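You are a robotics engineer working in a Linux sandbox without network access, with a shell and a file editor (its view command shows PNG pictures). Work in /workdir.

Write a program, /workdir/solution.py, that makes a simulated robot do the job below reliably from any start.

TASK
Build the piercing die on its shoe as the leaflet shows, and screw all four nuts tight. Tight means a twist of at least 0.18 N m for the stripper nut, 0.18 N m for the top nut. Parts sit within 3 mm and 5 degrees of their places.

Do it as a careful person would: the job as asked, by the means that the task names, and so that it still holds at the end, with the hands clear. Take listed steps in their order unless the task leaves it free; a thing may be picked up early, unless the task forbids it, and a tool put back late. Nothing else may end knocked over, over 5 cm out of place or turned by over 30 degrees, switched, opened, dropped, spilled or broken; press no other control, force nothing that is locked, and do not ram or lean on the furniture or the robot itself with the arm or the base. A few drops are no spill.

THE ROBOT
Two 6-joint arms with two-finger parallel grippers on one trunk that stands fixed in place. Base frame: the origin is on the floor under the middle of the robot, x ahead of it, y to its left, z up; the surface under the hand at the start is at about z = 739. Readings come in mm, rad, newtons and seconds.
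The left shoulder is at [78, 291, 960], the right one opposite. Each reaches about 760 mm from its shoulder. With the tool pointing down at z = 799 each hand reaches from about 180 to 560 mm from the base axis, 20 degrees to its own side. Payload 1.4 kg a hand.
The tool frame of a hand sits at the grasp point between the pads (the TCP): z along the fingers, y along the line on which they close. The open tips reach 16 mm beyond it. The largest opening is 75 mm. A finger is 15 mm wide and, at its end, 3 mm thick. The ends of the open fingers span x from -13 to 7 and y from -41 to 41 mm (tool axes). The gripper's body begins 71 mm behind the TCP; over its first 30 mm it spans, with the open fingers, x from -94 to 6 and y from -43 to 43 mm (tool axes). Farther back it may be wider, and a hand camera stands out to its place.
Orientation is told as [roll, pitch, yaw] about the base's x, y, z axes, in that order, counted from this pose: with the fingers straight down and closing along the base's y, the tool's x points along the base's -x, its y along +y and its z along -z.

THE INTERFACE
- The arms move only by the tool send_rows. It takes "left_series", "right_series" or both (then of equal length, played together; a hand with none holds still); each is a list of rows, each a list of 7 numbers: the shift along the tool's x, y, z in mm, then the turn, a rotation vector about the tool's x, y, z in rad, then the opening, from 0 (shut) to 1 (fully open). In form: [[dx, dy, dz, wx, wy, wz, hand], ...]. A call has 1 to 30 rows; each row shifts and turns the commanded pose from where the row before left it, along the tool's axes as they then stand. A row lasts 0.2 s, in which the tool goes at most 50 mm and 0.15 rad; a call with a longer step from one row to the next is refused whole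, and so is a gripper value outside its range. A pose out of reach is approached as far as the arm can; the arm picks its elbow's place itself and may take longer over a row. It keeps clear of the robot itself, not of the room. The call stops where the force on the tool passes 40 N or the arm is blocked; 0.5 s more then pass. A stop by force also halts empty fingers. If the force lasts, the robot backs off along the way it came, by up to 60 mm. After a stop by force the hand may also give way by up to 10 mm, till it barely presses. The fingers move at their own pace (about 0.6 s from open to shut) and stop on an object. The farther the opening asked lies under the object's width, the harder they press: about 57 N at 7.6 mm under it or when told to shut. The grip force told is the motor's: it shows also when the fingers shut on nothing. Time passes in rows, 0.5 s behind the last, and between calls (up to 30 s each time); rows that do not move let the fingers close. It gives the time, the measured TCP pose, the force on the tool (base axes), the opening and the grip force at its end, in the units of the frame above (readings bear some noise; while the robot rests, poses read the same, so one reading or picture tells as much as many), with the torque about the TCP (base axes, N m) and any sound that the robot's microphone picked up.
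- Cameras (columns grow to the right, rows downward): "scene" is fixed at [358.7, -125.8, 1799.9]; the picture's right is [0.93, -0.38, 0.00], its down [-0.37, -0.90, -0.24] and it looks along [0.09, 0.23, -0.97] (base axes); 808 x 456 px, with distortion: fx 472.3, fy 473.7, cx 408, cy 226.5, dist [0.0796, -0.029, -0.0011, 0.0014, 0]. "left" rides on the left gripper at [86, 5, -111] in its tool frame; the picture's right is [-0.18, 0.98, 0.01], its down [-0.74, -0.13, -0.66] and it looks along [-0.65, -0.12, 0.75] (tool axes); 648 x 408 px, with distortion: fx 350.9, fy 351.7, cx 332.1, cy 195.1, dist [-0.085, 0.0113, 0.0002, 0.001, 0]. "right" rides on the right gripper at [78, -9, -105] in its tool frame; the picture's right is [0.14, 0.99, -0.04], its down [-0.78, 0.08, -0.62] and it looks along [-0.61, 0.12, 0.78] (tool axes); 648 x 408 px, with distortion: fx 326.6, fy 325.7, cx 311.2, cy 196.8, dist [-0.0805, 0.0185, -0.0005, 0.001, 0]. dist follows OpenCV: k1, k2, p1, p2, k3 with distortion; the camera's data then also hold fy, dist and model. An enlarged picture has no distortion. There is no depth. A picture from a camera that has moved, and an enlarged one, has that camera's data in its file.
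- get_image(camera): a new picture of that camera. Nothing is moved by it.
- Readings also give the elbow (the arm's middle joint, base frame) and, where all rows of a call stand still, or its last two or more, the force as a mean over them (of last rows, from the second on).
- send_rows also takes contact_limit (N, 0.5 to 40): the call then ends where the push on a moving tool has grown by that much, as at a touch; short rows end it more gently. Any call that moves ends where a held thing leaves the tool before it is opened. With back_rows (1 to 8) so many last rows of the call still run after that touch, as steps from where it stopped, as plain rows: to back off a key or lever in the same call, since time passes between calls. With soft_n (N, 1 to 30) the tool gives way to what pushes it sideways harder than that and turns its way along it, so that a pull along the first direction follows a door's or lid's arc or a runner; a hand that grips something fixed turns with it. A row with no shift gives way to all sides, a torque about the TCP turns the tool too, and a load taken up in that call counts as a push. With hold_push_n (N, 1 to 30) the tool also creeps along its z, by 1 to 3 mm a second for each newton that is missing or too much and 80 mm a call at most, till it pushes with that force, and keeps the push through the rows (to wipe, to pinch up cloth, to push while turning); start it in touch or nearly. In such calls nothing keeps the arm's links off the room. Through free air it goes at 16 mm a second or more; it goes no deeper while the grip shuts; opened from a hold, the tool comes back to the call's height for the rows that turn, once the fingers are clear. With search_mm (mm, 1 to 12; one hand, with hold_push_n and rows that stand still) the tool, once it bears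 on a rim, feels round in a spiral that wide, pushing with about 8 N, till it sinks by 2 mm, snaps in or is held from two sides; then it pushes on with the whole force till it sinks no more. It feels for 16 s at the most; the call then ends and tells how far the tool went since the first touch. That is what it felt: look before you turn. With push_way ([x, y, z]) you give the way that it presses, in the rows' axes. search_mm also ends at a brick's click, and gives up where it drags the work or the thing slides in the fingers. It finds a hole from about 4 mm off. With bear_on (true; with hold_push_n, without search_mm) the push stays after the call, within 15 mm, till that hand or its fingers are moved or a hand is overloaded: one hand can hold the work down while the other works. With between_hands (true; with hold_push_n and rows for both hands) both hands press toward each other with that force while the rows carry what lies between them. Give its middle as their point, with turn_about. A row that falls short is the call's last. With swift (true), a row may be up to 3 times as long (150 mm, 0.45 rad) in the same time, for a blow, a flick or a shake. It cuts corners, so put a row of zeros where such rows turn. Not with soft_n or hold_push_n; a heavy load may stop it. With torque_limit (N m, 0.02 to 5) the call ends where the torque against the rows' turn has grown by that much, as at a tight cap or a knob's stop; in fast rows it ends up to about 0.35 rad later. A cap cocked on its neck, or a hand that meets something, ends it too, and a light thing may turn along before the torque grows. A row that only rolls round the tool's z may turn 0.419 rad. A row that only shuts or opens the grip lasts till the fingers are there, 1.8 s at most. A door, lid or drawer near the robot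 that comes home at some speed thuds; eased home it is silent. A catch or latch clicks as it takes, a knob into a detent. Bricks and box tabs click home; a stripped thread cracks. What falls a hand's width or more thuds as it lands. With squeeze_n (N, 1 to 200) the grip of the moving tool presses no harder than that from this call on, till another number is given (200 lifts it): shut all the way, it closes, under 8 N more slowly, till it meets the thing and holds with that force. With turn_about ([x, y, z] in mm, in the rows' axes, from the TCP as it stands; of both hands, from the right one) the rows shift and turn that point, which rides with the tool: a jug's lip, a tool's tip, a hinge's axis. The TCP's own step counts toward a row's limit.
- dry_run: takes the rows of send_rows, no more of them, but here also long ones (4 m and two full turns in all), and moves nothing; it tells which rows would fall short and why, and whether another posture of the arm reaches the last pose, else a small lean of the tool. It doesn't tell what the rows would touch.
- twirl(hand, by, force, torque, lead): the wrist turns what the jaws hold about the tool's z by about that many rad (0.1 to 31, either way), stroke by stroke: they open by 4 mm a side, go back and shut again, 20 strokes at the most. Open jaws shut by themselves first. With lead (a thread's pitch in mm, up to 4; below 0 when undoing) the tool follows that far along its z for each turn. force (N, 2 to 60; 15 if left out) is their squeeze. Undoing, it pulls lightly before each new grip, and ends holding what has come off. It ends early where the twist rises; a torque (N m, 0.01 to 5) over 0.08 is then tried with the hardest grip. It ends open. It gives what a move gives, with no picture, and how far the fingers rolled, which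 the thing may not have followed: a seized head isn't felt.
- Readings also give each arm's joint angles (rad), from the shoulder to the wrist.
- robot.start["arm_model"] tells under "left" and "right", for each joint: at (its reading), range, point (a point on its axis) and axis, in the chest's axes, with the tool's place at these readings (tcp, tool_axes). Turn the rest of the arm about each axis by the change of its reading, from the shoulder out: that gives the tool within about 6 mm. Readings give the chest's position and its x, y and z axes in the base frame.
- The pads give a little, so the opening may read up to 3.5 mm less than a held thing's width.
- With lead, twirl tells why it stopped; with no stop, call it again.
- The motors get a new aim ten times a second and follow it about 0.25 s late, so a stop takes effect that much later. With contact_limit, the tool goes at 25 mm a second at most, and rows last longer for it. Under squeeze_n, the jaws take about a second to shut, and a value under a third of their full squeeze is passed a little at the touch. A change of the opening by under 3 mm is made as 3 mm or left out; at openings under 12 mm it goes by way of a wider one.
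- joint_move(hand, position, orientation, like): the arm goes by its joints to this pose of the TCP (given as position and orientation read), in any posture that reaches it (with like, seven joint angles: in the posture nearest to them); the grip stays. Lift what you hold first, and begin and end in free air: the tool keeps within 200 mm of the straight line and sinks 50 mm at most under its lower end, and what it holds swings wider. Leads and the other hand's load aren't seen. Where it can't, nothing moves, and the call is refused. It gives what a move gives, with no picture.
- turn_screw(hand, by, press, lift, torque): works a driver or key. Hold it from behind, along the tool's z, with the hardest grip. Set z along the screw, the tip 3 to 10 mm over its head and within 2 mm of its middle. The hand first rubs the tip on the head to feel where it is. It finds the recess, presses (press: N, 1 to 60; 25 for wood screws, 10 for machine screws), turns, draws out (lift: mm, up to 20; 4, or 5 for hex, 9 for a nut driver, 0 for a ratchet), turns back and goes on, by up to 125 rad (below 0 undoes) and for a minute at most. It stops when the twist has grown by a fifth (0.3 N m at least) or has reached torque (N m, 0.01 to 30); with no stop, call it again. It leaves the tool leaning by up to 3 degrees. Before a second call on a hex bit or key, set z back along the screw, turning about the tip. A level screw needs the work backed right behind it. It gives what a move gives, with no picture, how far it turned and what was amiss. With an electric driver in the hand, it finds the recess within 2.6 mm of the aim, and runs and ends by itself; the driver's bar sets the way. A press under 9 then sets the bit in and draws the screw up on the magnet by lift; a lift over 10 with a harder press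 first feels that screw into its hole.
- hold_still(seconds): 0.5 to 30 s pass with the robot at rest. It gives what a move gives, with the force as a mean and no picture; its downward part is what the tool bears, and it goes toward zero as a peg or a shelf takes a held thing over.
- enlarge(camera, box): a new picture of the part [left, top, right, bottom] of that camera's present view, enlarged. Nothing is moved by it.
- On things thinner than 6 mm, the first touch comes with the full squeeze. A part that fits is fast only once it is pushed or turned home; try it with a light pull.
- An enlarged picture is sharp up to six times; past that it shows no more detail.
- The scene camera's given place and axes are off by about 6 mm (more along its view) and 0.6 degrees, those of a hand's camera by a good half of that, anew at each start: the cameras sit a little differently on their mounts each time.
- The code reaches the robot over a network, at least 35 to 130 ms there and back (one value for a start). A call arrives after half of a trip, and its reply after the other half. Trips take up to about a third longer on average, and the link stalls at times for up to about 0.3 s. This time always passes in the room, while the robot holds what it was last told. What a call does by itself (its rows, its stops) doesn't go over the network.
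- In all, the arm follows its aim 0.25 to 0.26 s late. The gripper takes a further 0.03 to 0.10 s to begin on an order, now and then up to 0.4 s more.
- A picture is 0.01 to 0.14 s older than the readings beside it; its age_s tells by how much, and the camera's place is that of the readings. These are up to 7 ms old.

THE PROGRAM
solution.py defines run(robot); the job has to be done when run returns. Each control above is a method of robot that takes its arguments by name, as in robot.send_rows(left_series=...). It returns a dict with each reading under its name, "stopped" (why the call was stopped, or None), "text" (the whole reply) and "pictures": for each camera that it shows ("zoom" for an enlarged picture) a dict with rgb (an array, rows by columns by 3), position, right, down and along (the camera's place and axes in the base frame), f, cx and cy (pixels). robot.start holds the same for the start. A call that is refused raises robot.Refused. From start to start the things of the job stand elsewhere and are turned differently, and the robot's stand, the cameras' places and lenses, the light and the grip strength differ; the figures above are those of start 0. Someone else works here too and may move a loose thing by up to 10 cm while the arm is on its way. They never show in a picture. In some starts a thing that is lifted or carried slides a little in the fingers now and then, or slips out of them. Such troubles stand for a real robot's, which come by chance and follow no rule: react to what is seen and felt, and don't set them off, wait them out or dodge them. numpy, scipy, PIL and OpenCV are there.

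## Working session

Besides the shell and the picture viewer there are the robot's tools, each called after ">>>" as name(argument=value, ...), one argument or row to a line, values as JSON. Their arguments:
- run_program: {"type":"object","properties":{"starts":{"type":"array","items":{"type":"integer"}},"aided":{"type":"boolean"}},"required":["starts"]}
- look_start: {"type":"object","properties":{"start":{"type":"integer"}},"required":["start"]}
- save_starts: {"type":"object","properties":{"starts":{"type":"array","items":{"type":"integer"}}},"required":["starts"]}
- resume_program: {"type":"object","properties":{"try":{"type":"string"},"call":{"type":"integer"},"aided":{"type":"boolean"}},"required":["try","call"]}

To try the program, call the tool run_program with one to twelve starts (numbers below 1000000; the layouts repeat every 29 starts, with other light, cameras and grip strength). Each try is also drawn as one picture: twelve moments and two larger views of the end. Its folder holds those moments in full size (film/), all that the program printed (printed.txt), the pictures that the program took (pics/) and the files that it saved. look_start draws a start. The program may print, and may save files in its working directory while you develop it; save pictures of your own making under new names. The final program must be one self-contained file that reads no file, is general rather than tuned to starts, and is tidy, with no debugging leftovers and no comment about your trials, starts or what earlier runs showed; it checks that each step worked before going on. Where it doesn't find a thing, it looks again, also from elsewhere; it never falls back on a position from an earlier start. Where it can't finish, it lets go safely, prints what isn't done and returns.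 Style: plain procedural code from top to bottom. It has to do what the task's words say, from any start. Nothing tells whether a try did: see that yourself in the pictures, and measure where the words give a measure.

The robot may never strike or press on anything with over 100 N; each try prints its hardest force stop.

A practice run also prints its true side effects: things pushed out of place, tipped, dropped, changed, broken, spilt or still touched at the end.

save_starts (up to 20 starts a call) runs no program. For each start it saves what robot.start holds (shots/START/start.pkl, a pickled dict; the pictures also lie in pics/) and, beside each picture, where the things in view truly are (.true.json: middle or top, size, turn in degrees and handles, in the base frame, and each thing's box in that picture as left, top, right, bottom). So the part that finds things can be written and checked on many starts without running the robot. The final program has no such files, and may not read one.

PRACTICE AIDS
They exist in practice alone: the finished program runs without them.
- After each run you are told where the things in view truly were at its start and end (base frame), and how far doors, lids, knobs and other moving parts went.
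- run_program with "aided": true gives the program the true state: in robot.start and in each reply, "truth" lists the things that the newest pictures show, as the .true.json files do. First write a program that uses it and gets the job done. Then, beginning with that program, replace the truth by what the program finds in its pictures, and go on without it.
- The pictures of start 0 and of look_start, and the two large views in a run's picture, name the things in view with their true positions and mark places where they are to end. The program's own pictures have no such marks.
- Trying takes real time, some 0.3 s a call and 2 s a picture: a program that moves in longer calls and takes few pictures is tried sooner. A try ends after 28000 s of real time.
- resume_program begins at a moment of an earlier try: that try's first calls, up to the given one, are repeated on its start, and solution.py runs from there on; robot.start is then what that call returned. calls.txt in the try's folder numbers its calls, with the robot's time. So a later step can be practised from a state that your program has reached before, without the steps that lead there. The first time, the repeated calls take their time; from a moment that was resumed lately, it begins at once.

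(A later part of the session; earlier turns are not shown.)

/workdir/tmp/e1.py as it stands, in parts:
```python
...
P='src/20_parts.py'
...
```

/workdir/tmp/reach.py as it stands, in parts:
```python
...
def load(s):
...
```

>>> run_program(
  starts=[213,224,225,226,227,228,229,230,231,232,233],
)

```text
start 213: the program ran to its end; ended at 2006 s after 1279 calls; force stops 0; side effects: none; picture: runs/073_start213/film.png
truly, at the start (base frame, mm): die shoe middle [493.0, -117.0, 756.0], turned -93.0 degrees; stripper plate middle [497.0, 59.0, 752.0], turned -79.0 degrees; punch plate middle [597.0, -107.0, 749.0], turned -100.0 degrees; backing plate middle [346.0, -283.0, 741.0], turned -75.0 degrees; die button middle [422.0, -435.0, 739.0], turned 125.0 degrees; strip guide middle [532.0, -261.0, 737.0], turned -166.0 degrees; guide pillar middle [619.0, 146.0, 786.0], turned 83.0 degrees; die spring middle [682.0, 104.0, 757.0], turned -6.0 degrees; headed punch middle [554.0, -392.0, 769.0], turned -23.0 degrees; die button middle [381.0, 0.0, 739.0], turned -75.0 degrees; strip guide middle [428.0, 79.0, 737.0], turned 41.0 degrees; guide pillar middle [604.0, 93.0, 786.0], turned 173.0 degrees; die spring middle [335.0, -53.0, 757.0], turned 175.0 degrees; headed punch middle [526.0, -435.0, 769.0], turned -116.0 degrees; stripper nut middle [401.0, -119.0, 738.0], turned -154.0 degrees; top nut middle [421.0, 210.0, 738.0], turned 165.0 degrees
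truly, at the end (base frame, mm): die shoe middle [494.0, -117.0, 756.0], turned -93.0 degrees; stripper plate middle [494.0, -118.0, 769.0], turned 87.0 degrees; punch plate middle [494.0, -117.0, 822.0], turned 86.0 degrees; backing plate middle [494.0, -117.0, 831.0], turned 86.0 degrees; strip guide middle [496.0, -81.0, 759.0], turned -93.0 degrees; guide pillar middle [498.0, -50.0, 782.0], turned 23.0 degrees; die spring middle [490.0, -184.0, 779.0], turned -20.0 degrees; guide pillar middle [490.0, -184.0, 782.0], turned 136.0 degrees; die spring middle [498.0, -50.0, 779.0], turned 143.0 degrees; top nut middle [491.0, -153.0, 839.0], turned -79.0 degrees; top nut middle [497.0, -80.0, 839.0], turned 77.0 degrees; clamp nut middle [402.0, 385.0, 738.0], turned 81.0 degrees; slotted strap middle [404.0, 475.0, 737.0], turned -54.0 degrees; stepped packer middle [521.0, 391.0, 753.0], turned -64.0 degrees; punch block middle [540.0, -413.0, 746.0], turned -123.0 degrees; flanged bush middle [367.0, -720.0, 745.0], turned -72.0 degrees
Fitted: die button.
Fitted: die button.
Fitted: strip guide.
Fitted: strip guide.
Fitted: stripper plate.
Fitted: stripper nut.
Fitted: stripper nut.
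Fitted: guide pillar.
Fitted: guide pillar.
Fitted: die spring.
Fitted: die spring.
Fitted: punch plate.
Fitted: headed punch.
Fitted: headed punch.
Fitted: backing plate.
Fitted: top nut.
Fitted: top nut.
The die is built and its four nuts are tight.

start 224: the program ran to its end; ended at 2245 s after 1395 calls; force stops 0; side effects: none; picture: runs/073_start224/film.png
truly, at the start (base frame, mm): die shoe middle [443.0, 109.0, 759.0], turned 0.0 degrees; stripper plate middle [506.0, 230.0, 756.0], turned -90.0 degrees; punch plate middle [588.0, 30.0, 752.0], turned -93.0 degrees; backing plate middle [387.0, -142.0, 746.0], turned -95.0 degrees; die button middle [345.0, 165.0, 744.0], turned -32.0 degrees; strip guide middle [457.0, 420.0, 741.0], turned -33.0 degrees; guide pillar middle [616.0, 316.0, 788.0], turned -126.0 degrees; die spring middle [421.0, -46.0, 760.0], turned -106.0 degrees; headed punch middle [491.0, -26.0, 772.0], turned 114.0 degrees; die button middle [358.0, 249.0, 744.0], turned 85.0 degrees; strip guide middle [558.0, -123.0, 741.0], turned -5.0 degrees; guide pillar middle [609.0, 265.0, 788.0], turned -9.0 degrees; die spring middle [298.0, 37.0, 760.0], turned -12.0 degrees; headed punch middle [475.0, -72.0, 772.0], turned 163.0 degrees; stripper nut middle [457.0, 294.0, 743.0], turned 53.0 degrees; top nut middle [685.0, 296.0, 743.0], turned 127.0 degrees
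truly, at the end (base frame, mm): die shoe middle [444.0, 108.0, 759.0], turned 0.0 degrees; punch plate middle [444.0, 108.0, 822.0], turned -2.0 degrees; backing plate middle [444.0, 108.0, 830.0], turned -2.0 degrees; guide pillar middle [381.0, 109.0, 784.0], turned -123.0 degrees; guide pillar middle [507.0, 107.0, 784.0], turned -24.0 degrees; top nut middle [479.0, 107.0, 838.0], turned -57.0 degrees; top nut middle [409.0, 109.0, 838.0], turned 56.0 degrees; flanged bush middle [363.0, -551.0, 750.0], turned 107.0 degrees; clamp nut middle [434.0, 498.0, 743.0], turned 142.0 degrees; nylon roller middle [275.0, -678.0, 751.0], turned -128.0 degrees; slotted strap middle [404.0, 651.0, 742.0], turned -68.0 degrees; address label middle [503.0, -644.0, 811.0], turned -95.0 degrees; vee pulley middle [361.0, -702.0, 749.0], turned -55.0 degrees; stripper rest middle [506.0, 230.0, 744.0], turned -90.0 degrees; label feeder middle [536.0, -647.0, 773.0], turned -95.0 degrees; tee bolt middle [521.0, 672.0, 770.0], turned -73.0 degrees
Fitted: die button.
Fitted: die button.
Fitted: strip guide.
Fitted: strip guide.
Fitted: stripper plate.
Fitted: stripper nut.
Fitted: stripper nut.
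Fitted: guide pillar.
Fitted: guide pillar.
Fitted: die spring.
A die spring is no longer where it was; seeking it.
Fitted: die spring.
Fitted: punch plate.
Fitted: headed punch.
Fitted: headed punch.
Fitted: backing plate.
A top nut is no longer where it was; seeking it.
Trying again, because a top nut is not to be found.
Fitted: top nut.
Fitted: top nut.
The die is built and its four nuts are tight.

start 225: the program ran to its end; ended at 1953 s after 1211 calls; force stops 0; side effects: none; picture: runs/073_start225/film.png
truly, at the start (base frame, mm): die shoe middle [372.0, -8.0, 772.0], turned 127.0 degrees; stripper plate middle [472.0, 159.0, 767.0], turned 70.0 degrees; punch plate middle [546.0, -82.0, 765.0], turned 93.0 degrees; backing plate middle [285.0, -373.0, 758.0], turned -73.0 degrees; die button middle [294.0, -220.0, 756.0], turned 6.0 degrees; strip guide middle [456.0, 312.0, 754.0], turned 171.0 degrees; guide pillar middle [549.0, 199.0, 801.0], turned -101.0 degrees; die spring middle [617.0, 330.0, 773.0], turned -180.0 degrees; headed punch middle [444.0, -225.0, 785.0], turned 161.0 degrees; die button middle [359.0, 154.0, 756.0], turned 173.0 degrees; strip guide middle [512.0, -349.0, 754.0], turned 20.0 degrees; guide pillar middle [545.0, 146.0, 801.0], turned 59.0 degrees; die spring middle [602.0, -368.0, 773.0], turned -155.0 degrees; headed punch middle [451.0, -274.0, 785.0], turned 38.0 degrees; stripper nut middle [280.0, -103.0, 755.0], turned 7.0 degrees; top nut middle [506.0, 94.0, 755.0], turned 130.0 degrees
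truly, at the end (base frame, mm): die shoe middle [373.0, -9.0, 772.0], turned 127.0 degrees; stripper plate middle [373.0, -9.0, 784.0], turned 127.0 degrees; punch plate middle [373.0, -9.0, 836.0], turned 126.0 degrees; backing plate middle [373.0, -9.0, 844.0], turned -54.0 degrees; guide pillar middle [411.0, -61.0, 797.0], turned -116.0 degrees; die spring middle [334.0, 43.0, 794.0], turned 99.0 degrees; guide pillar middle [334.0, 43.0, 797.0], turned 15.0 degrees; top nut middle [393.0, -38.0, 852.0], turned 109.0 degrees; top nut middle [352.0, 19.0, 852.0], turned 111.0 degrees; clamp nut middle [371.0, 440.0, 755.0], turned 75.0 degrees; slotted strap middle [369.0, 524.0, 755.0], turned -116.0 degrees; flanged bush middle [352.0, -639.0, 763.0], turned 89.0 degrees; stepped packer middle [494.0, 485.0, 771.0], turned -43.0 degrees; punch block middle [448.0, -250.0, 762.0], turned -81.0 degrees; tee bolt middle [527.0, 585.0, 783.0], turned -110.0 degrees; nylon roller middle [226.0, -730.0, 764.0], turned -122.0 degrees
Fitted: die button.
Fitted: die button.
Fitted: strip guide.
Fitted: strip guide.
Fitted: stripper plate.
Fitted: stripper nut.
Fitted: stripper nut.
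Fitted: guide pillar.
Fitted: guide pillar.
Fitted: die spring.
Fitted: die spring.
Fitted: punch plate.
Fitted: headed punch.
Fitted: headed punch.
Fitted: backing plate.
Fitted: top nut.
A top nut is no longer where it was; seeking it.
Fitted: top nut.
The die is built and its four nuts are tight.

start 226: the program ran to its end; ended at 1939 s after 1205 calls; force stops 0; side effects: none; picture: runs/073_start226/film.png
truly, at the start (base frame, mm): die shoe middle [356.0, -18.0, 765.0], turned 31.0 degrees; stripper plate middle [384.0, -165.0, 762.0], turned -142.0 degrees; punch plate middle [536.0, -70.0, 758.0], turned -103.0 degrees; backing plate middle [431.0, 165.0, 751.0], turned 91.0 degrees; die button middle [603.0, 209.0, 749.0], turned 82.0 degrees; strip guide middle [282.0, -332.0, 747.0], turned -78.0 degrees; guide pillar middle [521.0, 247.0, 793.0], turned -23.0 degrees; die spring middle [299.0, 308.0, 766.0], turned 89.0 degrees; headed punch middle [514.0, -224.0, 778.0], turned 146.0 degrees; die button middle [255.0, 90.0, 749.0], turned -150.0 degrees; strip guide middle [322.0, 203.0, 747.0], turned 120.0 degrees; guide pillar middle [498.0, 201.0, 793.0], turned -16.0 degrees; die spring middle [519.0, -380.0, 766.0], turned -163.0 degrees; headed punch middle [487.0, -263.0, 778.0], turned 153.0 degrees; stripper nut middle [241.0, 301.0, 748.0], turned 105.0 degrees; top nut middle [333.0, 74.0, 748.0], turned 63.0 degrees
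truly, at the end (base frame, mm): die shoe middle [357.0, -20.0, 765.0], turned 31.0 degrees; stripper plate middle [357.0, -20.0, 777.0], turned -149.0 degrees; punch plate middle [357.0, -20.0, 827.0], turned -150.0 degrees; backing plate middle [357.0, -20.0, 835.0], turned -150.0 degrees; guide pillar middle [302.0, -52.0, 790.0], turned 101.0 degrees; guide pillar middle [411.0, 12.0, 790.0], turned 95.0 degrees; top nut middle [327.0, -37.0, 843.0], turned 9.0 degrees; top nut middle [387.0, -3.0, 843.0], turned -71.0 degrees; clamp nut middle [321.0, 440.0, 749.0], turned 39.0 degrees; slotted strap middle [391.0, 555.0, 748.0], turned -135.0 degrees; stepped packer middle [509.0, 445.0, 763.0], turned -89.0 degrees; tee bolt middle [484.0, 577.0, 776.0], turned -128.0 degrees; stripper rest middle [392.0, -190.0, 750.0], turned 123.0 degrees; flanged bush middle [320.0, -708.0, 757.0], turned -50.0 degrees; punch block middle [501.0, -243.0, 755.0], turned -125.0 degrees; nylon roller middle [286.0, -742.0, 758.0], turned -90.0 degrees
Fitted: die button.
Fitted: die button.
Fitted: strip guide.
Fitted: strip guide.
Fitted: stripper plate.
Fitted: stripper nut.
Fitted: stripper nut.
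Fitted: guide pillar.
Fitted: guide pillar.
Fitted: die spring.
Fitted: die spring.
Fitted: punch plate.
Fitted: headed punch.
Fitted: headed punch.
Fitted: backing plate.
Fitted: top nut.
Fitted: top nut.
The die is built and its four nuts are tight.

start 227: the program ran to its end; ended at 1903 s after 1346 calls; force stops 0; side effects: none; picture: runs/073_start227/film.png
truly, at the start (base frame, mm): die shoe middle [382.0, -19.0, 765.0], turned 171.0 degrees; stripper plate middle [452.0, -292.0, 761.0], turned -173.0 degrees; punch plate middle [526.0, -15.0, 758.0], turned -55.0 degrees; backing plate middle [438.0, 234.0, 752.0], turned -91.0 degrees; die button middle [617.0, 329.0, 750.0], turned -39.0 degrees; strip guide middle [391.0, 106.0, 747.0], turned 69.0 degrees; guide pillar middle [501.0, 173.0, 794.0], turned 44.0 degrees; die spring middle [561.0, 264.0, 766.0], turned 48.0 degrees; headed punch middle [504.0, -170.0, 778.0], turned 145.0 degrees; die button middle [271.0, 110.0, 750.0], turned 32.0 degrees; strip guide middle [383.0, 358.0, 747.0], turned -150.0 degrees; guide pillar middle [498.0, 121.0, 794.0], turned -120.0 degrees; die spring middle [378.0, -331.0, 766.0], turned -76.0 degrees; headed punch middle [506.0, -218.0, 778.0], turned 18.0 degrees; stripper nut middle [258.0, -59.0, 749.0], turned -87.0 degrees; top nut middle [504.0, 242.0, 749.0], turned 94.0 degrees
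truly, at the end (base frame, mm): die shoe middle [383.0, -20.0, 765.0], turned 170.0 degrees; stripper plate middle [383.0, -21.0, 778.0], turned 170.0 degrees; punch plate middle [383.0, -20.0, 828.0], turned -11.0 degrees; backing plate middle [383.0, -20.0, 836.0], turned -11.0 degrees; die button middle [372.0, -18.0, 763.0], turned -71.0 degrees; guide pillar middle [446.0, -32.0, 790.0], turned 19.0 degrees; strip guide middle [418.0, -26.0, 768.0], turned 170.0 degrees; guide pillar middle [321.0, -9.0, 790.0], turned -8.0 degrees; top nut middle [349.0, -14.0, 844.0], turned -113.0 degrees; top nut middle [417.0, -27.0, 844.0], turned -89.0 degrees; clamp nut middle [393.0, 561.0, 749.0], turned 120.0 degrees; stripper rest middle [478.0, -301.0, 750.0], turned 168.0 degrees; flanged bush middle [368.0, -646.0, 756.0], turned -130.0 degrees; address label middle [469.0, -666.0, 817.0], turned -95.0 degrees; nylon roller middle [300.0, -703.0, 757.0], turned -46.0 degrees; stepped packer middle [536.0, 494.0, 765.0], turned -88.0 degrees
Fitted: die button.
Fitted: die button.
Fitted: strip guide.
Fitted: strip guide.
Fitted: stripper plate.
Fitted: stripper nut.
Fitted: stripper nut.
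Fitted: guide pillar.
Fitted: guide pillar.
Fitted: die spring.
Fitted: die spring.
Fitted: punch plate.
Fitted: headed punch.
Fitted: headed punch.
Fitted: backing plate.
Fitted: top nut.
Fitted: top nut.
The die is built and its four nuts are tight.

start 228: the program ran to its end; ended at 1979 s after 1289 calls; force stops 0; side effects: none; picture: runs/073_start228/film.png
truly, at the start (base frame, mm): die shoe middle [476.0, 72.0, 759.0], turned -80.0 degrees; stripper plate middle [352.0, -203.0, 755.0], turned -179.0 degrees; punch plate middle [616.0, 119.0, 752.0], turned 77.0 degrees; backing plate middle [504.0, 280.0, 744.0], turned 82.0 degrees; die button middle [360.0, 192.0, 742.0], turned -88.0 degrees; strip guide middle [485.0, -159.0, 740.0], turned 10.0 degrees; guide pillar middle [659.0, 313.0, 790.0], turned -138.0 degrees; die spring middle [442.0, 371.0, 760.0], turned -30.0 degrees; headed punch middle [666.0, -77.0, 773.0], turned 92.0 degrees; die button middle [364.0, 102.0, 742.0], turned 18.0 degrees; strip guide middle [402.0, 331.0, 740.0], turned 56.0 degrees; guide pillar middle [676.0, 260.0, 790.0], turned 52.0 degrees; die spring middle [678.0, -205.0, 760.0], turned -96.0 degrees; headed punch middle [649.0, -127.0, 773.0], turned 7.0 degrees; stripper nut middle [328.0, 244.0, 741.0], turned 127.0 degrees; top nut middle [535.0, 477.0, 741.0], turned -29.0 degrees
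truly, at the end (base frame, mm): die shoe middle [476.0, 73.0, 759.0], turned -80.0 degrees; stripper plate middle [476.0, 73.0, 773.0], turned 99.0 degrees; punch plate middle [476.0, 73.0, 827.0], turned 98.0 degrees; backing plate middle [476.0, 74.0, 836.0], turned 98.0 degrees; strip guide middle [470.0, 110.0, 763.0], turned -80.0 degrees; guide pillar middle [487.0, 5.0, 786.0], turned -174.0 degrees; die spring middle [487.0, 5.0, 783.0], turned -141.0 degrees; die button middle [474.0, 85.0, 757.0], turned 55.0 degrees; strip guide middle [482.0, 36.0, 763.0], turned -80.0 degrees; guide pillar middle [466.0, 141.0, 786.0], turned -26.0 degrees; die spring middle [465.0, 141.0, 783.0], turned -44.0 degrees; stripper nut middle [483.0, 36.0, 784.0], turned -67.0 degrees; top nut middle [471.0, 111.0, 845.0], turned -149.0 degrees; stripper nut middle [470.0, 110.0, 784.0], turned -62.0 degrees; top nut middle [481.0, 36.0, 845.0], turned -174.0 degrees; nylon roller middle [382.0, -580.0, 751.0], turned -139.0 degrees
Fitted: die button.
A die button is no longer where it was; seeking it.
Fitted: die button.
Fitted: strip guide.
Fitted: strip guide.
Fitted: stripper plate.
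Fitted: stripper nut.
Fitted: stripper nut.
Fitted: guide pillar.
Fitted: guide pillar.
Fitted: die spring.
Fitted: die spring.
Fitted: punch plate.
Fitted: headed punch.
Fitted: headed punch.
Fitted: backing plate.
Fitted: top nut.
Fitted: top nut.
The die is built and its four nuts are tight.

start 229: the program ran to its end; ended at 1912 s after 1209 calls; force stops 0; side effects: none; picture: runs/073_start229/film.png
truly, at the start (base frame, mm): die shoe middle [421.0, -62.0, 767.0], turned -120.0 degrees; stripper plate middle [426.0, 178.0, 760.0], turned -103.0 degrees; punch plate middle [573.0, -70.0, 759.0], turned 86.0 degrees; backing plate middle [262.0, -320.0, 752.0], turned -8.0 degrees; die button middle [320.0, -249.0, 750.0], turned -40.0 degrees; strip guide middle [316.0, 154.0, 747.0], turned 73.0 degrees; guide pillar middle [509.0, 160.0, 799.0], turned -137.0 degrees; die spring middle [305.0, 107.0, 768.0], turned -167.0 degrees; headed punch middle [480.0, -282.0, 781.0], turned -37.0 degrees; die button middle [573.0, 192.0, 750.0], turned -138.0 degrees; strip guide middle [373.0, 66.0, 747.0], turned 37.0 degrees; guide pillar middle [525.0, 105.0, 799.0], turned -34.0 degrees; die spring middle [272.0, -395.0, 768.0], turned 79.0 degrees; headed punch middle [472.0, -334.0, 781.0], turned -154.0 degrees; stripper nut middle [295.0, 7.0, 749.0], turned -28.0 degrees; top nut middle [326.0, -34.0, 749.0], turned -176.0 degrees
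truly, at the end (base frame, mm): die shoe middle [421.0, -63.0, 767.0], turned -121.0 degrees; stripper plate middle [421.0, -63.0, 780.0], turned -121.0 degrees; punch plate middle [422.0, -63.0, 836.0], turned 58.0 degrees; backing plate middle [421.0, -63.0, 845.0], turned -121.0 degrees; die button middle [428.0, -52.0, 765.0], turned 10.0 degrees; strip guide middle [402.0, -95.0, 770.0], turned 59.0 degrees; guide pillar middle [458.0, -3.0, 794.0], turned -144.0 degrees; die spring middle [458.0, -3.0, 791.0], turned 170.0 degrees; headed punch middle [415.0, -74.0, 810.0], turned 171.0 degrees; die button middle [415.0, -74.0, 765.0], turned 120.0 degrees; strip guide middle [440.0, -30.0, 770.0], turned 59.0 degrees; guide pillar middle [385.0, -123.0, 794.0], turned -91.0 degrees; headed punch middle [428.0, -52.0, 810.0], turned -130.0 degrees; stripper nut middle [402.0, -96.0, 792.0], turned -9.0 degrees; top nut middle [442.0, -30.0, 854.0], turned -126.0 degrees; stripper nut middle [441.0, -30.0, 792.0], turned -176.0 degrees
Fitted: die button.
Fitted: die button.
Fitted: strip guide.
Fitted: strip guide.
A stripper plate is no longer where it was; seeking it.
Fitted: stripper plate.
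Fitted: stripper nut.
Fitted: stripper nut.
Fitted: guide pillar.
Fitted: guide pillar.
Fitted: die spring.
Fitted: die spring.
Fitted: punch plate.
Fitted: headed punch.
Fitted: headed punch.
Fitted: backing plate.
Fitted: top nut.
Fitted: top nut.
The die is built and its four nuts are tight.

start 230: the program ran to its end; ended at 1847 s after 1155 calls; force stops 0; side effects: none; picture: runs/073_start230/film.png
truly, at the start (base frame, mm): die shoe middle [391.0, 121.0, 767.0], turned 15.0 degrees; stripper plate middle [392.0, 282.0, 763.0], turned -101.0 degrees; punch plate middle [569.0, 28.0, 759.0], turned 73.0 degrees; backing plate middle [277.0, 5.0, 753.0], turned 103.0 degrees; die button middle [618.0, 281.0, 751.0], turned -134.0 degrees; strip guide middle [440.0, -7.0, 748.0], turned -171.0 degrees; guide pillar middle [567.0, 355.0, 796.0], turned -32.0 degrees; die spring middle [355.0, -16.0, 767.0], turned -51.0 degrees; headed punch middle [459.0, -119.0, 780.0], turned -165.0 degrees; die button middle [278.0, -106.0, 751.0], turned -56.0 degrees; strip guide middle [572.0, -277.0, 748.0], turned -112.0 degrees; guide pillar middle [554.0, 303.0, 796.0], turned -31.0 degrees; die spring middle [408.0, -271.0, 767.0], turned -89.0 degrees; headed punch middle [472.0, -167.0, 780.0], turned -66.0 degrees; stripper nut middle [385.0, -71.0, 750.0], turned 40.0 degrees; top nut middle [431.0, 390.0, 750.0], turned 46.0 degrees
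truly, at the end (base frame, mm): die shoe middle [392.0, 122.0, 767.0], turned 15.0 degrees; stripper plate middle [392.0, 121.0, 779.0], turned -165.0 degrees; punch plate middle [391.0, 122.0, 831.0], turned -167.0 degrees; backing plate middle [391.0, 122.0, 840.0], turned 13.0 degrees; die button middle [380.0, 119.0, 764.0], turned -142.0 degrees; guide pillar middle [328.0, 106.0, 792.0], turned -26.0 degrees; die spring middle [455.0, 138.0, 789.0], turned -90.0 degrees; guide pillar middle [455.0, 137.0, 792.0], turned -56.0 degrees; top nut middle [426.0, 130.0, 848.0], turned 101.0 degrees; stripper nut middle [426.0, 131.0, 790.0], turned -30.0 degrees; top nut middle [357.0, 113.0, 848.0], turned -33.0 degrees; flanged bush middle [330.0, -527.0, 757.0], turned 61.0 degrees; nylon roller middle [252.0, -593.0, 759.0], turned -55.0 degrees; stripper rest middle [407.0, 285.0, 751.0], turned -63.0 degrees; address label middle [490.0, -610.0, 818.0], turned -91.0 degrees; vee pulley middle [315.0, -687.0, 756.0], turned -129.0 degrees
Fitted: die button.
Fitted: die button.
Fitted: strip guide.
Fitted: strip guide.
Fitted: stripper plate.
Fitted: stripper nut.
Fitted: stripper nut.
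Fitted: guide pillar.
Fitted: guide pillar.
Fitted: die spring.
Fitted: die spring.
Fitted: punch plate.
Fitted: headed punch.
Fitted: headed punch.
A backing plate is no longer where it was; seeking it.
Fitted: backing plate.
Fitted: top nut.
Fitted: top nut.
The die is built and its four nuts are tight.

start 231: the program ran to its end; ended at 1978 s after 1295 calls; force stops 0; side effects: none; picture: runs/073_start231/film.png
truly, at the start (base frame, mm): die shoe middle [406.0, 121.0, 766.0], turned 102.0 degrees; stripper plate middle [566.0, -206.0, 761.0], turned 177.0 degrees; punch plate middle [629.0, 47.0, 759.0], turned -84.0 degrees; backing plate middle [504.0, 251.0, 752.0], turned -108.0 degrees; die button middle [424.0, 259.0, 750.0], turned 115.0 degrees; strip guide middle [316.0, 301.0, 747.0], turned 127.0 degrees; guide pillar middle [618.0, 266.0, 795.0], turned 42.0 degrees; headed punch middle [633.0, -102.0, 779.0], turned 45.0 degrees; die button middle [567.0, 74.0, 750.0], turned 162.0 degrees; strip guide middle [457.0, 310.0, 747.0], turned -20.0 degrees; guide pillar middle [584.0, 225.0, 795.0], turned 158.0 degrees; die spring middle [457.0, -39.0, 767.0], turned 62.0 degrees; headed punch middle [627.0, -150.0, 779.0], turned -6.0 degrees; stripper nut middle [378.0, -9.0, 749.0], turned -45.0 degrees; top nut middle [471.0, 20.0, 749.0], turned 135.0 degrees; stripper nut middle [371.0, -276.0, 749.0], turned -51.0 degrees
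truly, at the end (base frame, mm): die shoe middle [407.0, 121.0, 766.0], turned 101.0 degrees; stripper plate middle [407.0, 121.0, 778.0], turned -79.0 degrees; punch plate middle [407.0, 121.0, 829.0], turned 100.0 degrees; backing plate middle [407.0, 121.0, 838.0], turned 100.0 degrees; strip guide middle [414.0, 86.0, 769.0], turned 101.0 degrees; guide pillar middle [395.0, 184.0, 791.0], turned -31.0 degrees; die spring middle [419.0, 57.0, 788.0], turned 96.0 degrees; headed punch middle [405.0, 133.0, 805.0], turned 77.0 degrees; die button middle [405.0, 132.0, 764.0], turned 112.0 degrees; guide pillar middle [419.0, 57.0, 791.0], turned 55.0 degrees; die spring middle [395.0, 184.0, 788.0], turned 30.0 degrees; headed punch middle [409.0, 109.0, 805.0], turned 34.0 degrees; top nut middle [401.0, 156.0, 846.0], turned -24.0 degrees; top nut middle [413.0, 86.0, 846.0], turned -102.0 degrees; nylon roller middle [429.0, -536.0, 757.0], turned -135.0 degrees; clamp nut middle [354.0, 624.0, 749.0], turned 125.0 degrees
A die button is no longer where it was; seeking it.
Fitted: die button.
A die button is no longer where it was; seeking it.
Fitted: die button.
Fitted: strip guide.
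Fitted: strip guide.
Fitted: stripper plate.
Fitted: stripper nut.
Fitted: stripper nut.
Fitted: guide pillar.
Fitted: guide pillar.
Fitted: die spring.
Fitted: die spring.
Fitted: punch plate.
Fitted: headed punch.
Fitted: headed punch.
Fitted: backing plate.
Fitted: top nut.
Fitted: top nut.
The die is built and its four nuts are tight.

start 232: the program ran to its end; ended at 2371 s after 1625 calls; force stops 0; side effects: none; picture: runs/073_start232/film.png
truly, at the start (base frame, mm): die shoe middle [528.0, 78.0, 763.0], turned -95.0 degrees; stripper plate middle [517.0, -80.0, 760.0], turned 4.0 degrees; punch plate middle [630.0, 145.0, 756.0], turned 122.0 degrees; backing plate middle [510.0, 333.0, 749.0], turned 68.0 degrees; die button middle [425.0, -243.0, 747.0], turned 170.0 degrees; strip guide middle [426.0, 40.0, 745.0], turned -30.0 degrees; guide pillar middle [651.0, 398.0, 793.0], turned 52.0 degrees; die spring middle [494.0, 434.0, 764.0], turned 163.0 degrees; headed punch middle [648.0, -103.0, 777.0], turned -88.0 degrees; die button middle [584.0, 9.0, 747.0], turned 97.0 degrees; strip guide middle [456.0, 235.0, 745.0], turned -69.0 degrees; guide pillar middle [664.0, 346.0, 793.0], turned 75.0 degrees; die spring middle [392.0, 134.0, 764.0], turned 178.0 degrees; headed punch middle [674.0, -146.0, 777.0], turned 170.0 degrees; stripper nut middle [344.0, 106.0, 746.0], turned -18.0 degrees; top nut middle [362.0, -50.0, 746.0], turned 112.0 degrees
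truly, at the end (base frame, mm): die shoe middle [528.0, 78.0, 763.0], turned -96.0 degrees; stripper plate middle [528.0, 78.0, 776.0], turned 84.0 degrees; punch plate middle [528.0, 79.0, 828.0], turned 82.0 degrees; backing plate middle [528.0, 79.0, 837.0], turned 82.0 degrees; strip guide middle [524.0, 42.0, 767.0], turned 84.0 degrees; guide pillar middle [536.0, 144.0, 789.0], turned -47.0 degrees; die spring middle [520.0, 13.0, 786.0], turned 64.0 degrees; headed punch middle [530.0, 91.0, 804.0], turned -76.0 degrees; strip guide middle [532.0, 114.0, 767.0], turned 83.0 degrees; guide pillar middle [520.0, 13.0, 789.0], turned 16.0 degrees; die spring middle [536.0, 144.0, 786.0], turned -151.0 degrees; headed punch middle [527.0, 67.0, 804.0], turned 172.0 degrees; stripper nut middle [532.0, 114.0, 787.0], turned -45.0 degrees; top nut middle [523.0, 43.0, 845.0], turned 124.0 degrees; stripper nut middle [524.0, 43.0, 787.0], turned 25.0 degrees; top nut middle [533.0, 114.0, 845.0], turned -103.0 degrees
Fitted: die button.
Fitted: die button.
Fitted: strip guide.
Fitted: strip guide.
Fitted: stripper plate.
Fitted: stripper nut.
Fitted: stripper nut.
Fitted: guide pillar.
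Fitted: guide pillar.
Fitted: die spring.
Fitted: die spring.
A punch plate is no longer where it was; seeking it.
Fitted: punch plate.
Fitted: headed punch.
Fitted: headed punch.
A backing plate is no longer where it was; seeking it.
Fitted: backing plate.
A top nut is no longer where it was; seeking it.
Fitted: top nut.
Fitted: top nut.
The die is built and its four nuts are tight.

start 233: the program ran to its end; ended at 2019 s after 1315 calls; force stops 0; side effects: none; picture: runs/073_start233/film.png
truly, at the start (base frame, mm): die shoe middle [478.0, 29.0, 772.0], turned -98.0 degrees; stripper plate middle [359.0, 146.0, 767.0], turned 123.0 degrees; punch plate middle [610.0, 1.0, 765.0], turned -74.0 degrees; backing plate middle [418.0, -158.0, 758.0], turned -121.0 degrees; die button middle [349.0, 251.0, 756.0], turned 77.0 degrees; strip guide middle [688.0, -301.0, 753.0], turned -91.0 degrees; guide pillar middle [470.0, 257.0, 803.0], turned 179.0 degrees; die spring middle [686.0, 268.0, 773.0], turned 18.0 degrees; headed punch middle [550.0, -126.0, 786.0], turned 175.0 degrees; die button middle [532.0, -271.0, 756.0], turned -31.0 degrees; strip guide middle [348.0, -11.0, 753.0], turned -64.0 degrees; guide pillar middle [458.0, 203.0, 803.0], turned -19.0 degrees; die spring middle [400.0, -292.0, 773.0], turned -80.0 degrees; headed punch middle [551.0, -177.0, 786.0], turned 142.0 degrees; stripper nut middle [279.0, 129.0, 755.0], turned -143.0 degrees; top nut middle [489.0, -244.0, 755.0], turned 142.0 degrees
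truly, at the end (base frame, mm): die shoe middle [479.0, 30.0, 772.0], turned -98.0 degrees; stripper plate middle [479.0, 30.0, 785.0], turned 82.0 degrees; punch plate middle [479.0, 29.0, 838.0], turned 80.0 degrees; backing plate middle [479.0, 30.0, 847.0], turned -100.0 degrees; guide pillar middle [469.0, -37.0, 799.0], turned 110.0 degrees; guide pillar middle [490.0, 96.0, 799.0], turned -13.0 degrees; top nut middle [473.0, -7.0, 856.0], turned 103.0 degrees; top nut middle [486.0, 66.0, 855.0], turned -117.0 degrees; clamp nut middle [418.0, 525.0, 755.0], turned 133.0 degrees; flanged bush middle [314.0, -671.0, 761.0], turned -95.0 degrees; tee bolt middle [493.0, 548.0, 782.0], turned -58.0 degrees; nylon roller middle [243.0, -702.0, 765.0], turned -72.0 degrees; pillar block middle [464.0, 230.0, 762.0], turned -102.0 degrees; stripper rest middle [356.0, 154.0, 755.0], turned -66.0 degrees; slotted strap middle [469.0, 646.0, 753.0], turned -63.0 degrees; stepped packer middle [568.0, 473.0, 769.0], turned -115.0 degrees
Fitted: die button.
Fitted: die button.
Fitted: strip guide.
Fitted: strip guide.
Fitted: stripper plate.
Fitted: stripper nut.
Fitted: stripper nut.
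Fitted: guide pillar.
Fitted: guide pillar.
Fitted: die spring.
Fitted: die spring.
Fitted: punch plate.
Fitted: headed punch.
Fitted: headed punch.
Fitted: backing plate.
Fitted: top nut.
Fitted: top nut.
The die is built and its four nuts are tight.
```

```bash
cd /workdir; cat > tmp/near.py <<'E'
import sys,glob,os,json,numpy as np
d='/workdir/runs/'+sys.argv[1];X=np.array(list(map(float,sys.argv[2:5])))
F=sorted((f for f in glob.glob(d+'/pics/*[a-z].json') if 'true' not in f),key=lambda f:int(os.path.basename(f).split('_')[0]))[3:]
L=[l.split() for l in open(d+'/calls.txt')];P=dict(zip([int(l[0]) for l in L if l[3]!='send_rows'],F));T={int(l[0]):l[1] for l in L}
s=''
for c,f in P.items():
    p=json.load(open(f));v=X-p['position'];z=v@p['along']
    u,w=p['cx']+p['f']*(v@p['right'])/z,p['cy']+p['f']*(v@p['down'])/z
    if 0<z<330 and 60<u<590 and 40<w<370: s+=' %d(%ss,%.0f)'%(c,T[c],z)
print(sys.argv[1],s)
E
python3 tmp/near.py 073_start226 384 -165 755; python3 tmp/near.py 073_start230 392 282 755;python3 tmp/near.py 073_start227 452 -292 755; ls runs/073_start226/pics | head -12; ls runs/073_start226/film
```

```text
073_start226  11(17.0s,316) 13(18.9s,290) 17(24.7s,319) 29(40.0s,317) 31(41.8s,316) 40(56.5s,236) 42(59.2s,308) 46(63.7s,327) 86(137.4s,293) 88(143.2s,313) 94(163.9s,244) 146(303.8s,274) 194(418.0s,231) 197(420.3s,219) 200(422.5s,213) 204(426.5s,211) 209(431.5s,206) 221(450.1s,287) 236(467.3s,190) 246(475.8s,176) 250(479.2s,174) 262(497.6s,272) 263(498.0s,272) 294(531.5s,237) 295(531.7s,237) 331(575.0s,224) 332(575.3s,224) 335(578.8s,172) 337(580.5s,151) 339(581.8s,143) 342(585.1s,152) 368(612.0s,217) 369(612.2s,217) 669(1119.0s,314) 670(1119.2s,314) 709(1168.8s,315) 710(1169.0s,315) 747(1216.8s,195) 815(1313.9s,265) 816(1314.2s,266) 817(1314.4s,266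) 831(1335.5s,327) 835(1342.8s,318) 839(1345.4s,314) 843(1348.2s,313) 847(1351.0s,311) 855(1361.0s,279) 868(1382.4s,215) 869(1382.6s,215) 882(1401.8s,329) 886(1409.3s,320) 890(1412.2s,316) 894(1415.2s,315) 902(1425.1s,281) 914(1444.9s,227) 915(1445.1s,227) 928(1466.2s,219) 941(1478.5s,226) 965(1509.5s,294) 966(1509.7s,294) 967(1509.8s,294) 996(1548.1s,282) 1119(1770.0s,305)
073_start230  48(70.2s,300) 58(83.5s,320) 66(93.6s,295) 113(207.0s,242) 117(218.3s,258) 119(226.3s,319) 121(233.3s,288) 123(238.7s,236) 131(257.7s,298) 135(272.2s,247) 277(448.5s,262) 280(451.0s,257) 284(454.8s,247) 289(460.6s,236) 295(468.5s,305) 300(478.0s,178) 303(480.9s,156) 305(482.3s,144) 309(486.8s,155) 363(558.8s,294) 717(1132.8s,299) 718(1133.1s,299) 755(1191.4s,240) 789(1246.0s,320) 790(1246.2s,320) 793(1251.9s,313) 797(1254.7s,308) 805(1265.4s,291) 816(1282.2s,232) 834(1305.2s,329) 836(1305.7s,329) 838(1308.2s,328) 840(1308.8s,328) 842(1311.9s,323) 844(1312.4s,323) 850(1322.4s,307) 852(1322.9s,307) 924(1438.2s,314) 928(1444.4s,306) 932(1447.2s,299) 948(1471.4s,325) 956(1487.7s,323) 964(1507.6s,326) 973(1525.4s,327) 982(1543.0s,322) 990(1561.3s,325) 998(1580.4s,323) 1015(1608.9s,320) 1051(1658.5s,321) 1055(1661.2s,320) 1060(1665.8s,317)
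073_start227  73(106.2s,267) 75(111.2s,312) 77(115.2s,248) 83(128.1s,241) 85(132.6s,292) 87(138.0s,230) 325(470.7s,173) 328(473.5s,154) 330(474.7s,146) 335(480.0s,155)
000_left.json
000_left.png
000_right.json
000_right.png
000_scene.json
000_scene.png
003_zoom.json
003_zoom.png
006_zoom.json
006_zoom.png
008_zoom.json
008_zoom.png
00_0s.png
01_54s.png
02_109s.png
03_173s.png
04_290s.png
05_454s.png
06_696s.png
07_916s.png
08_1137s.png
09_1330s.png
10_1636s.png
11_1939s.png
```

```bash
cd /workdir; cmp solution.py tmp/solution_073.py && echo same-as-tested; python3 dev/sh.py 5 073_start226 c335 c339 c342 c747 c965 073_start230 c300 c305 c309 c363 c717
```

```text
same-as-tested
```

View /workdir/tmp/a.png

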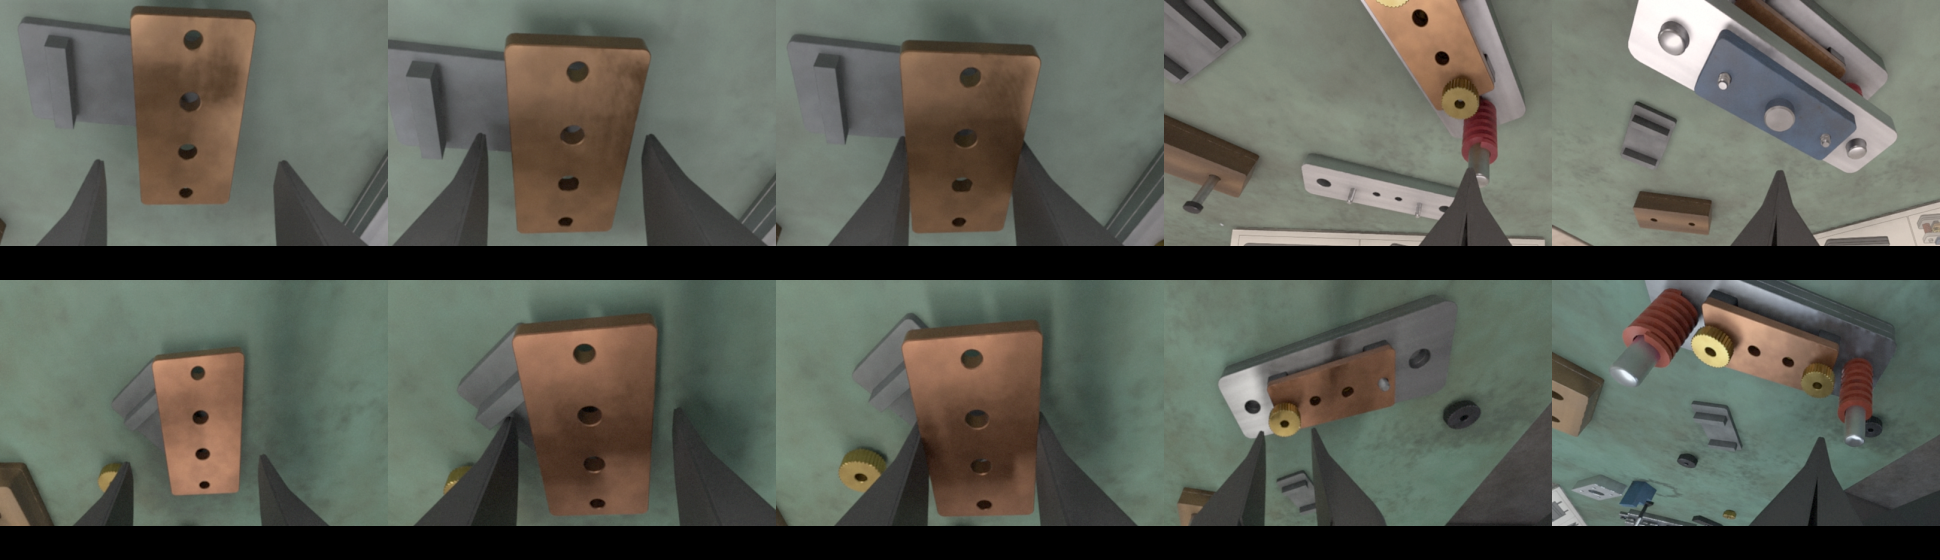

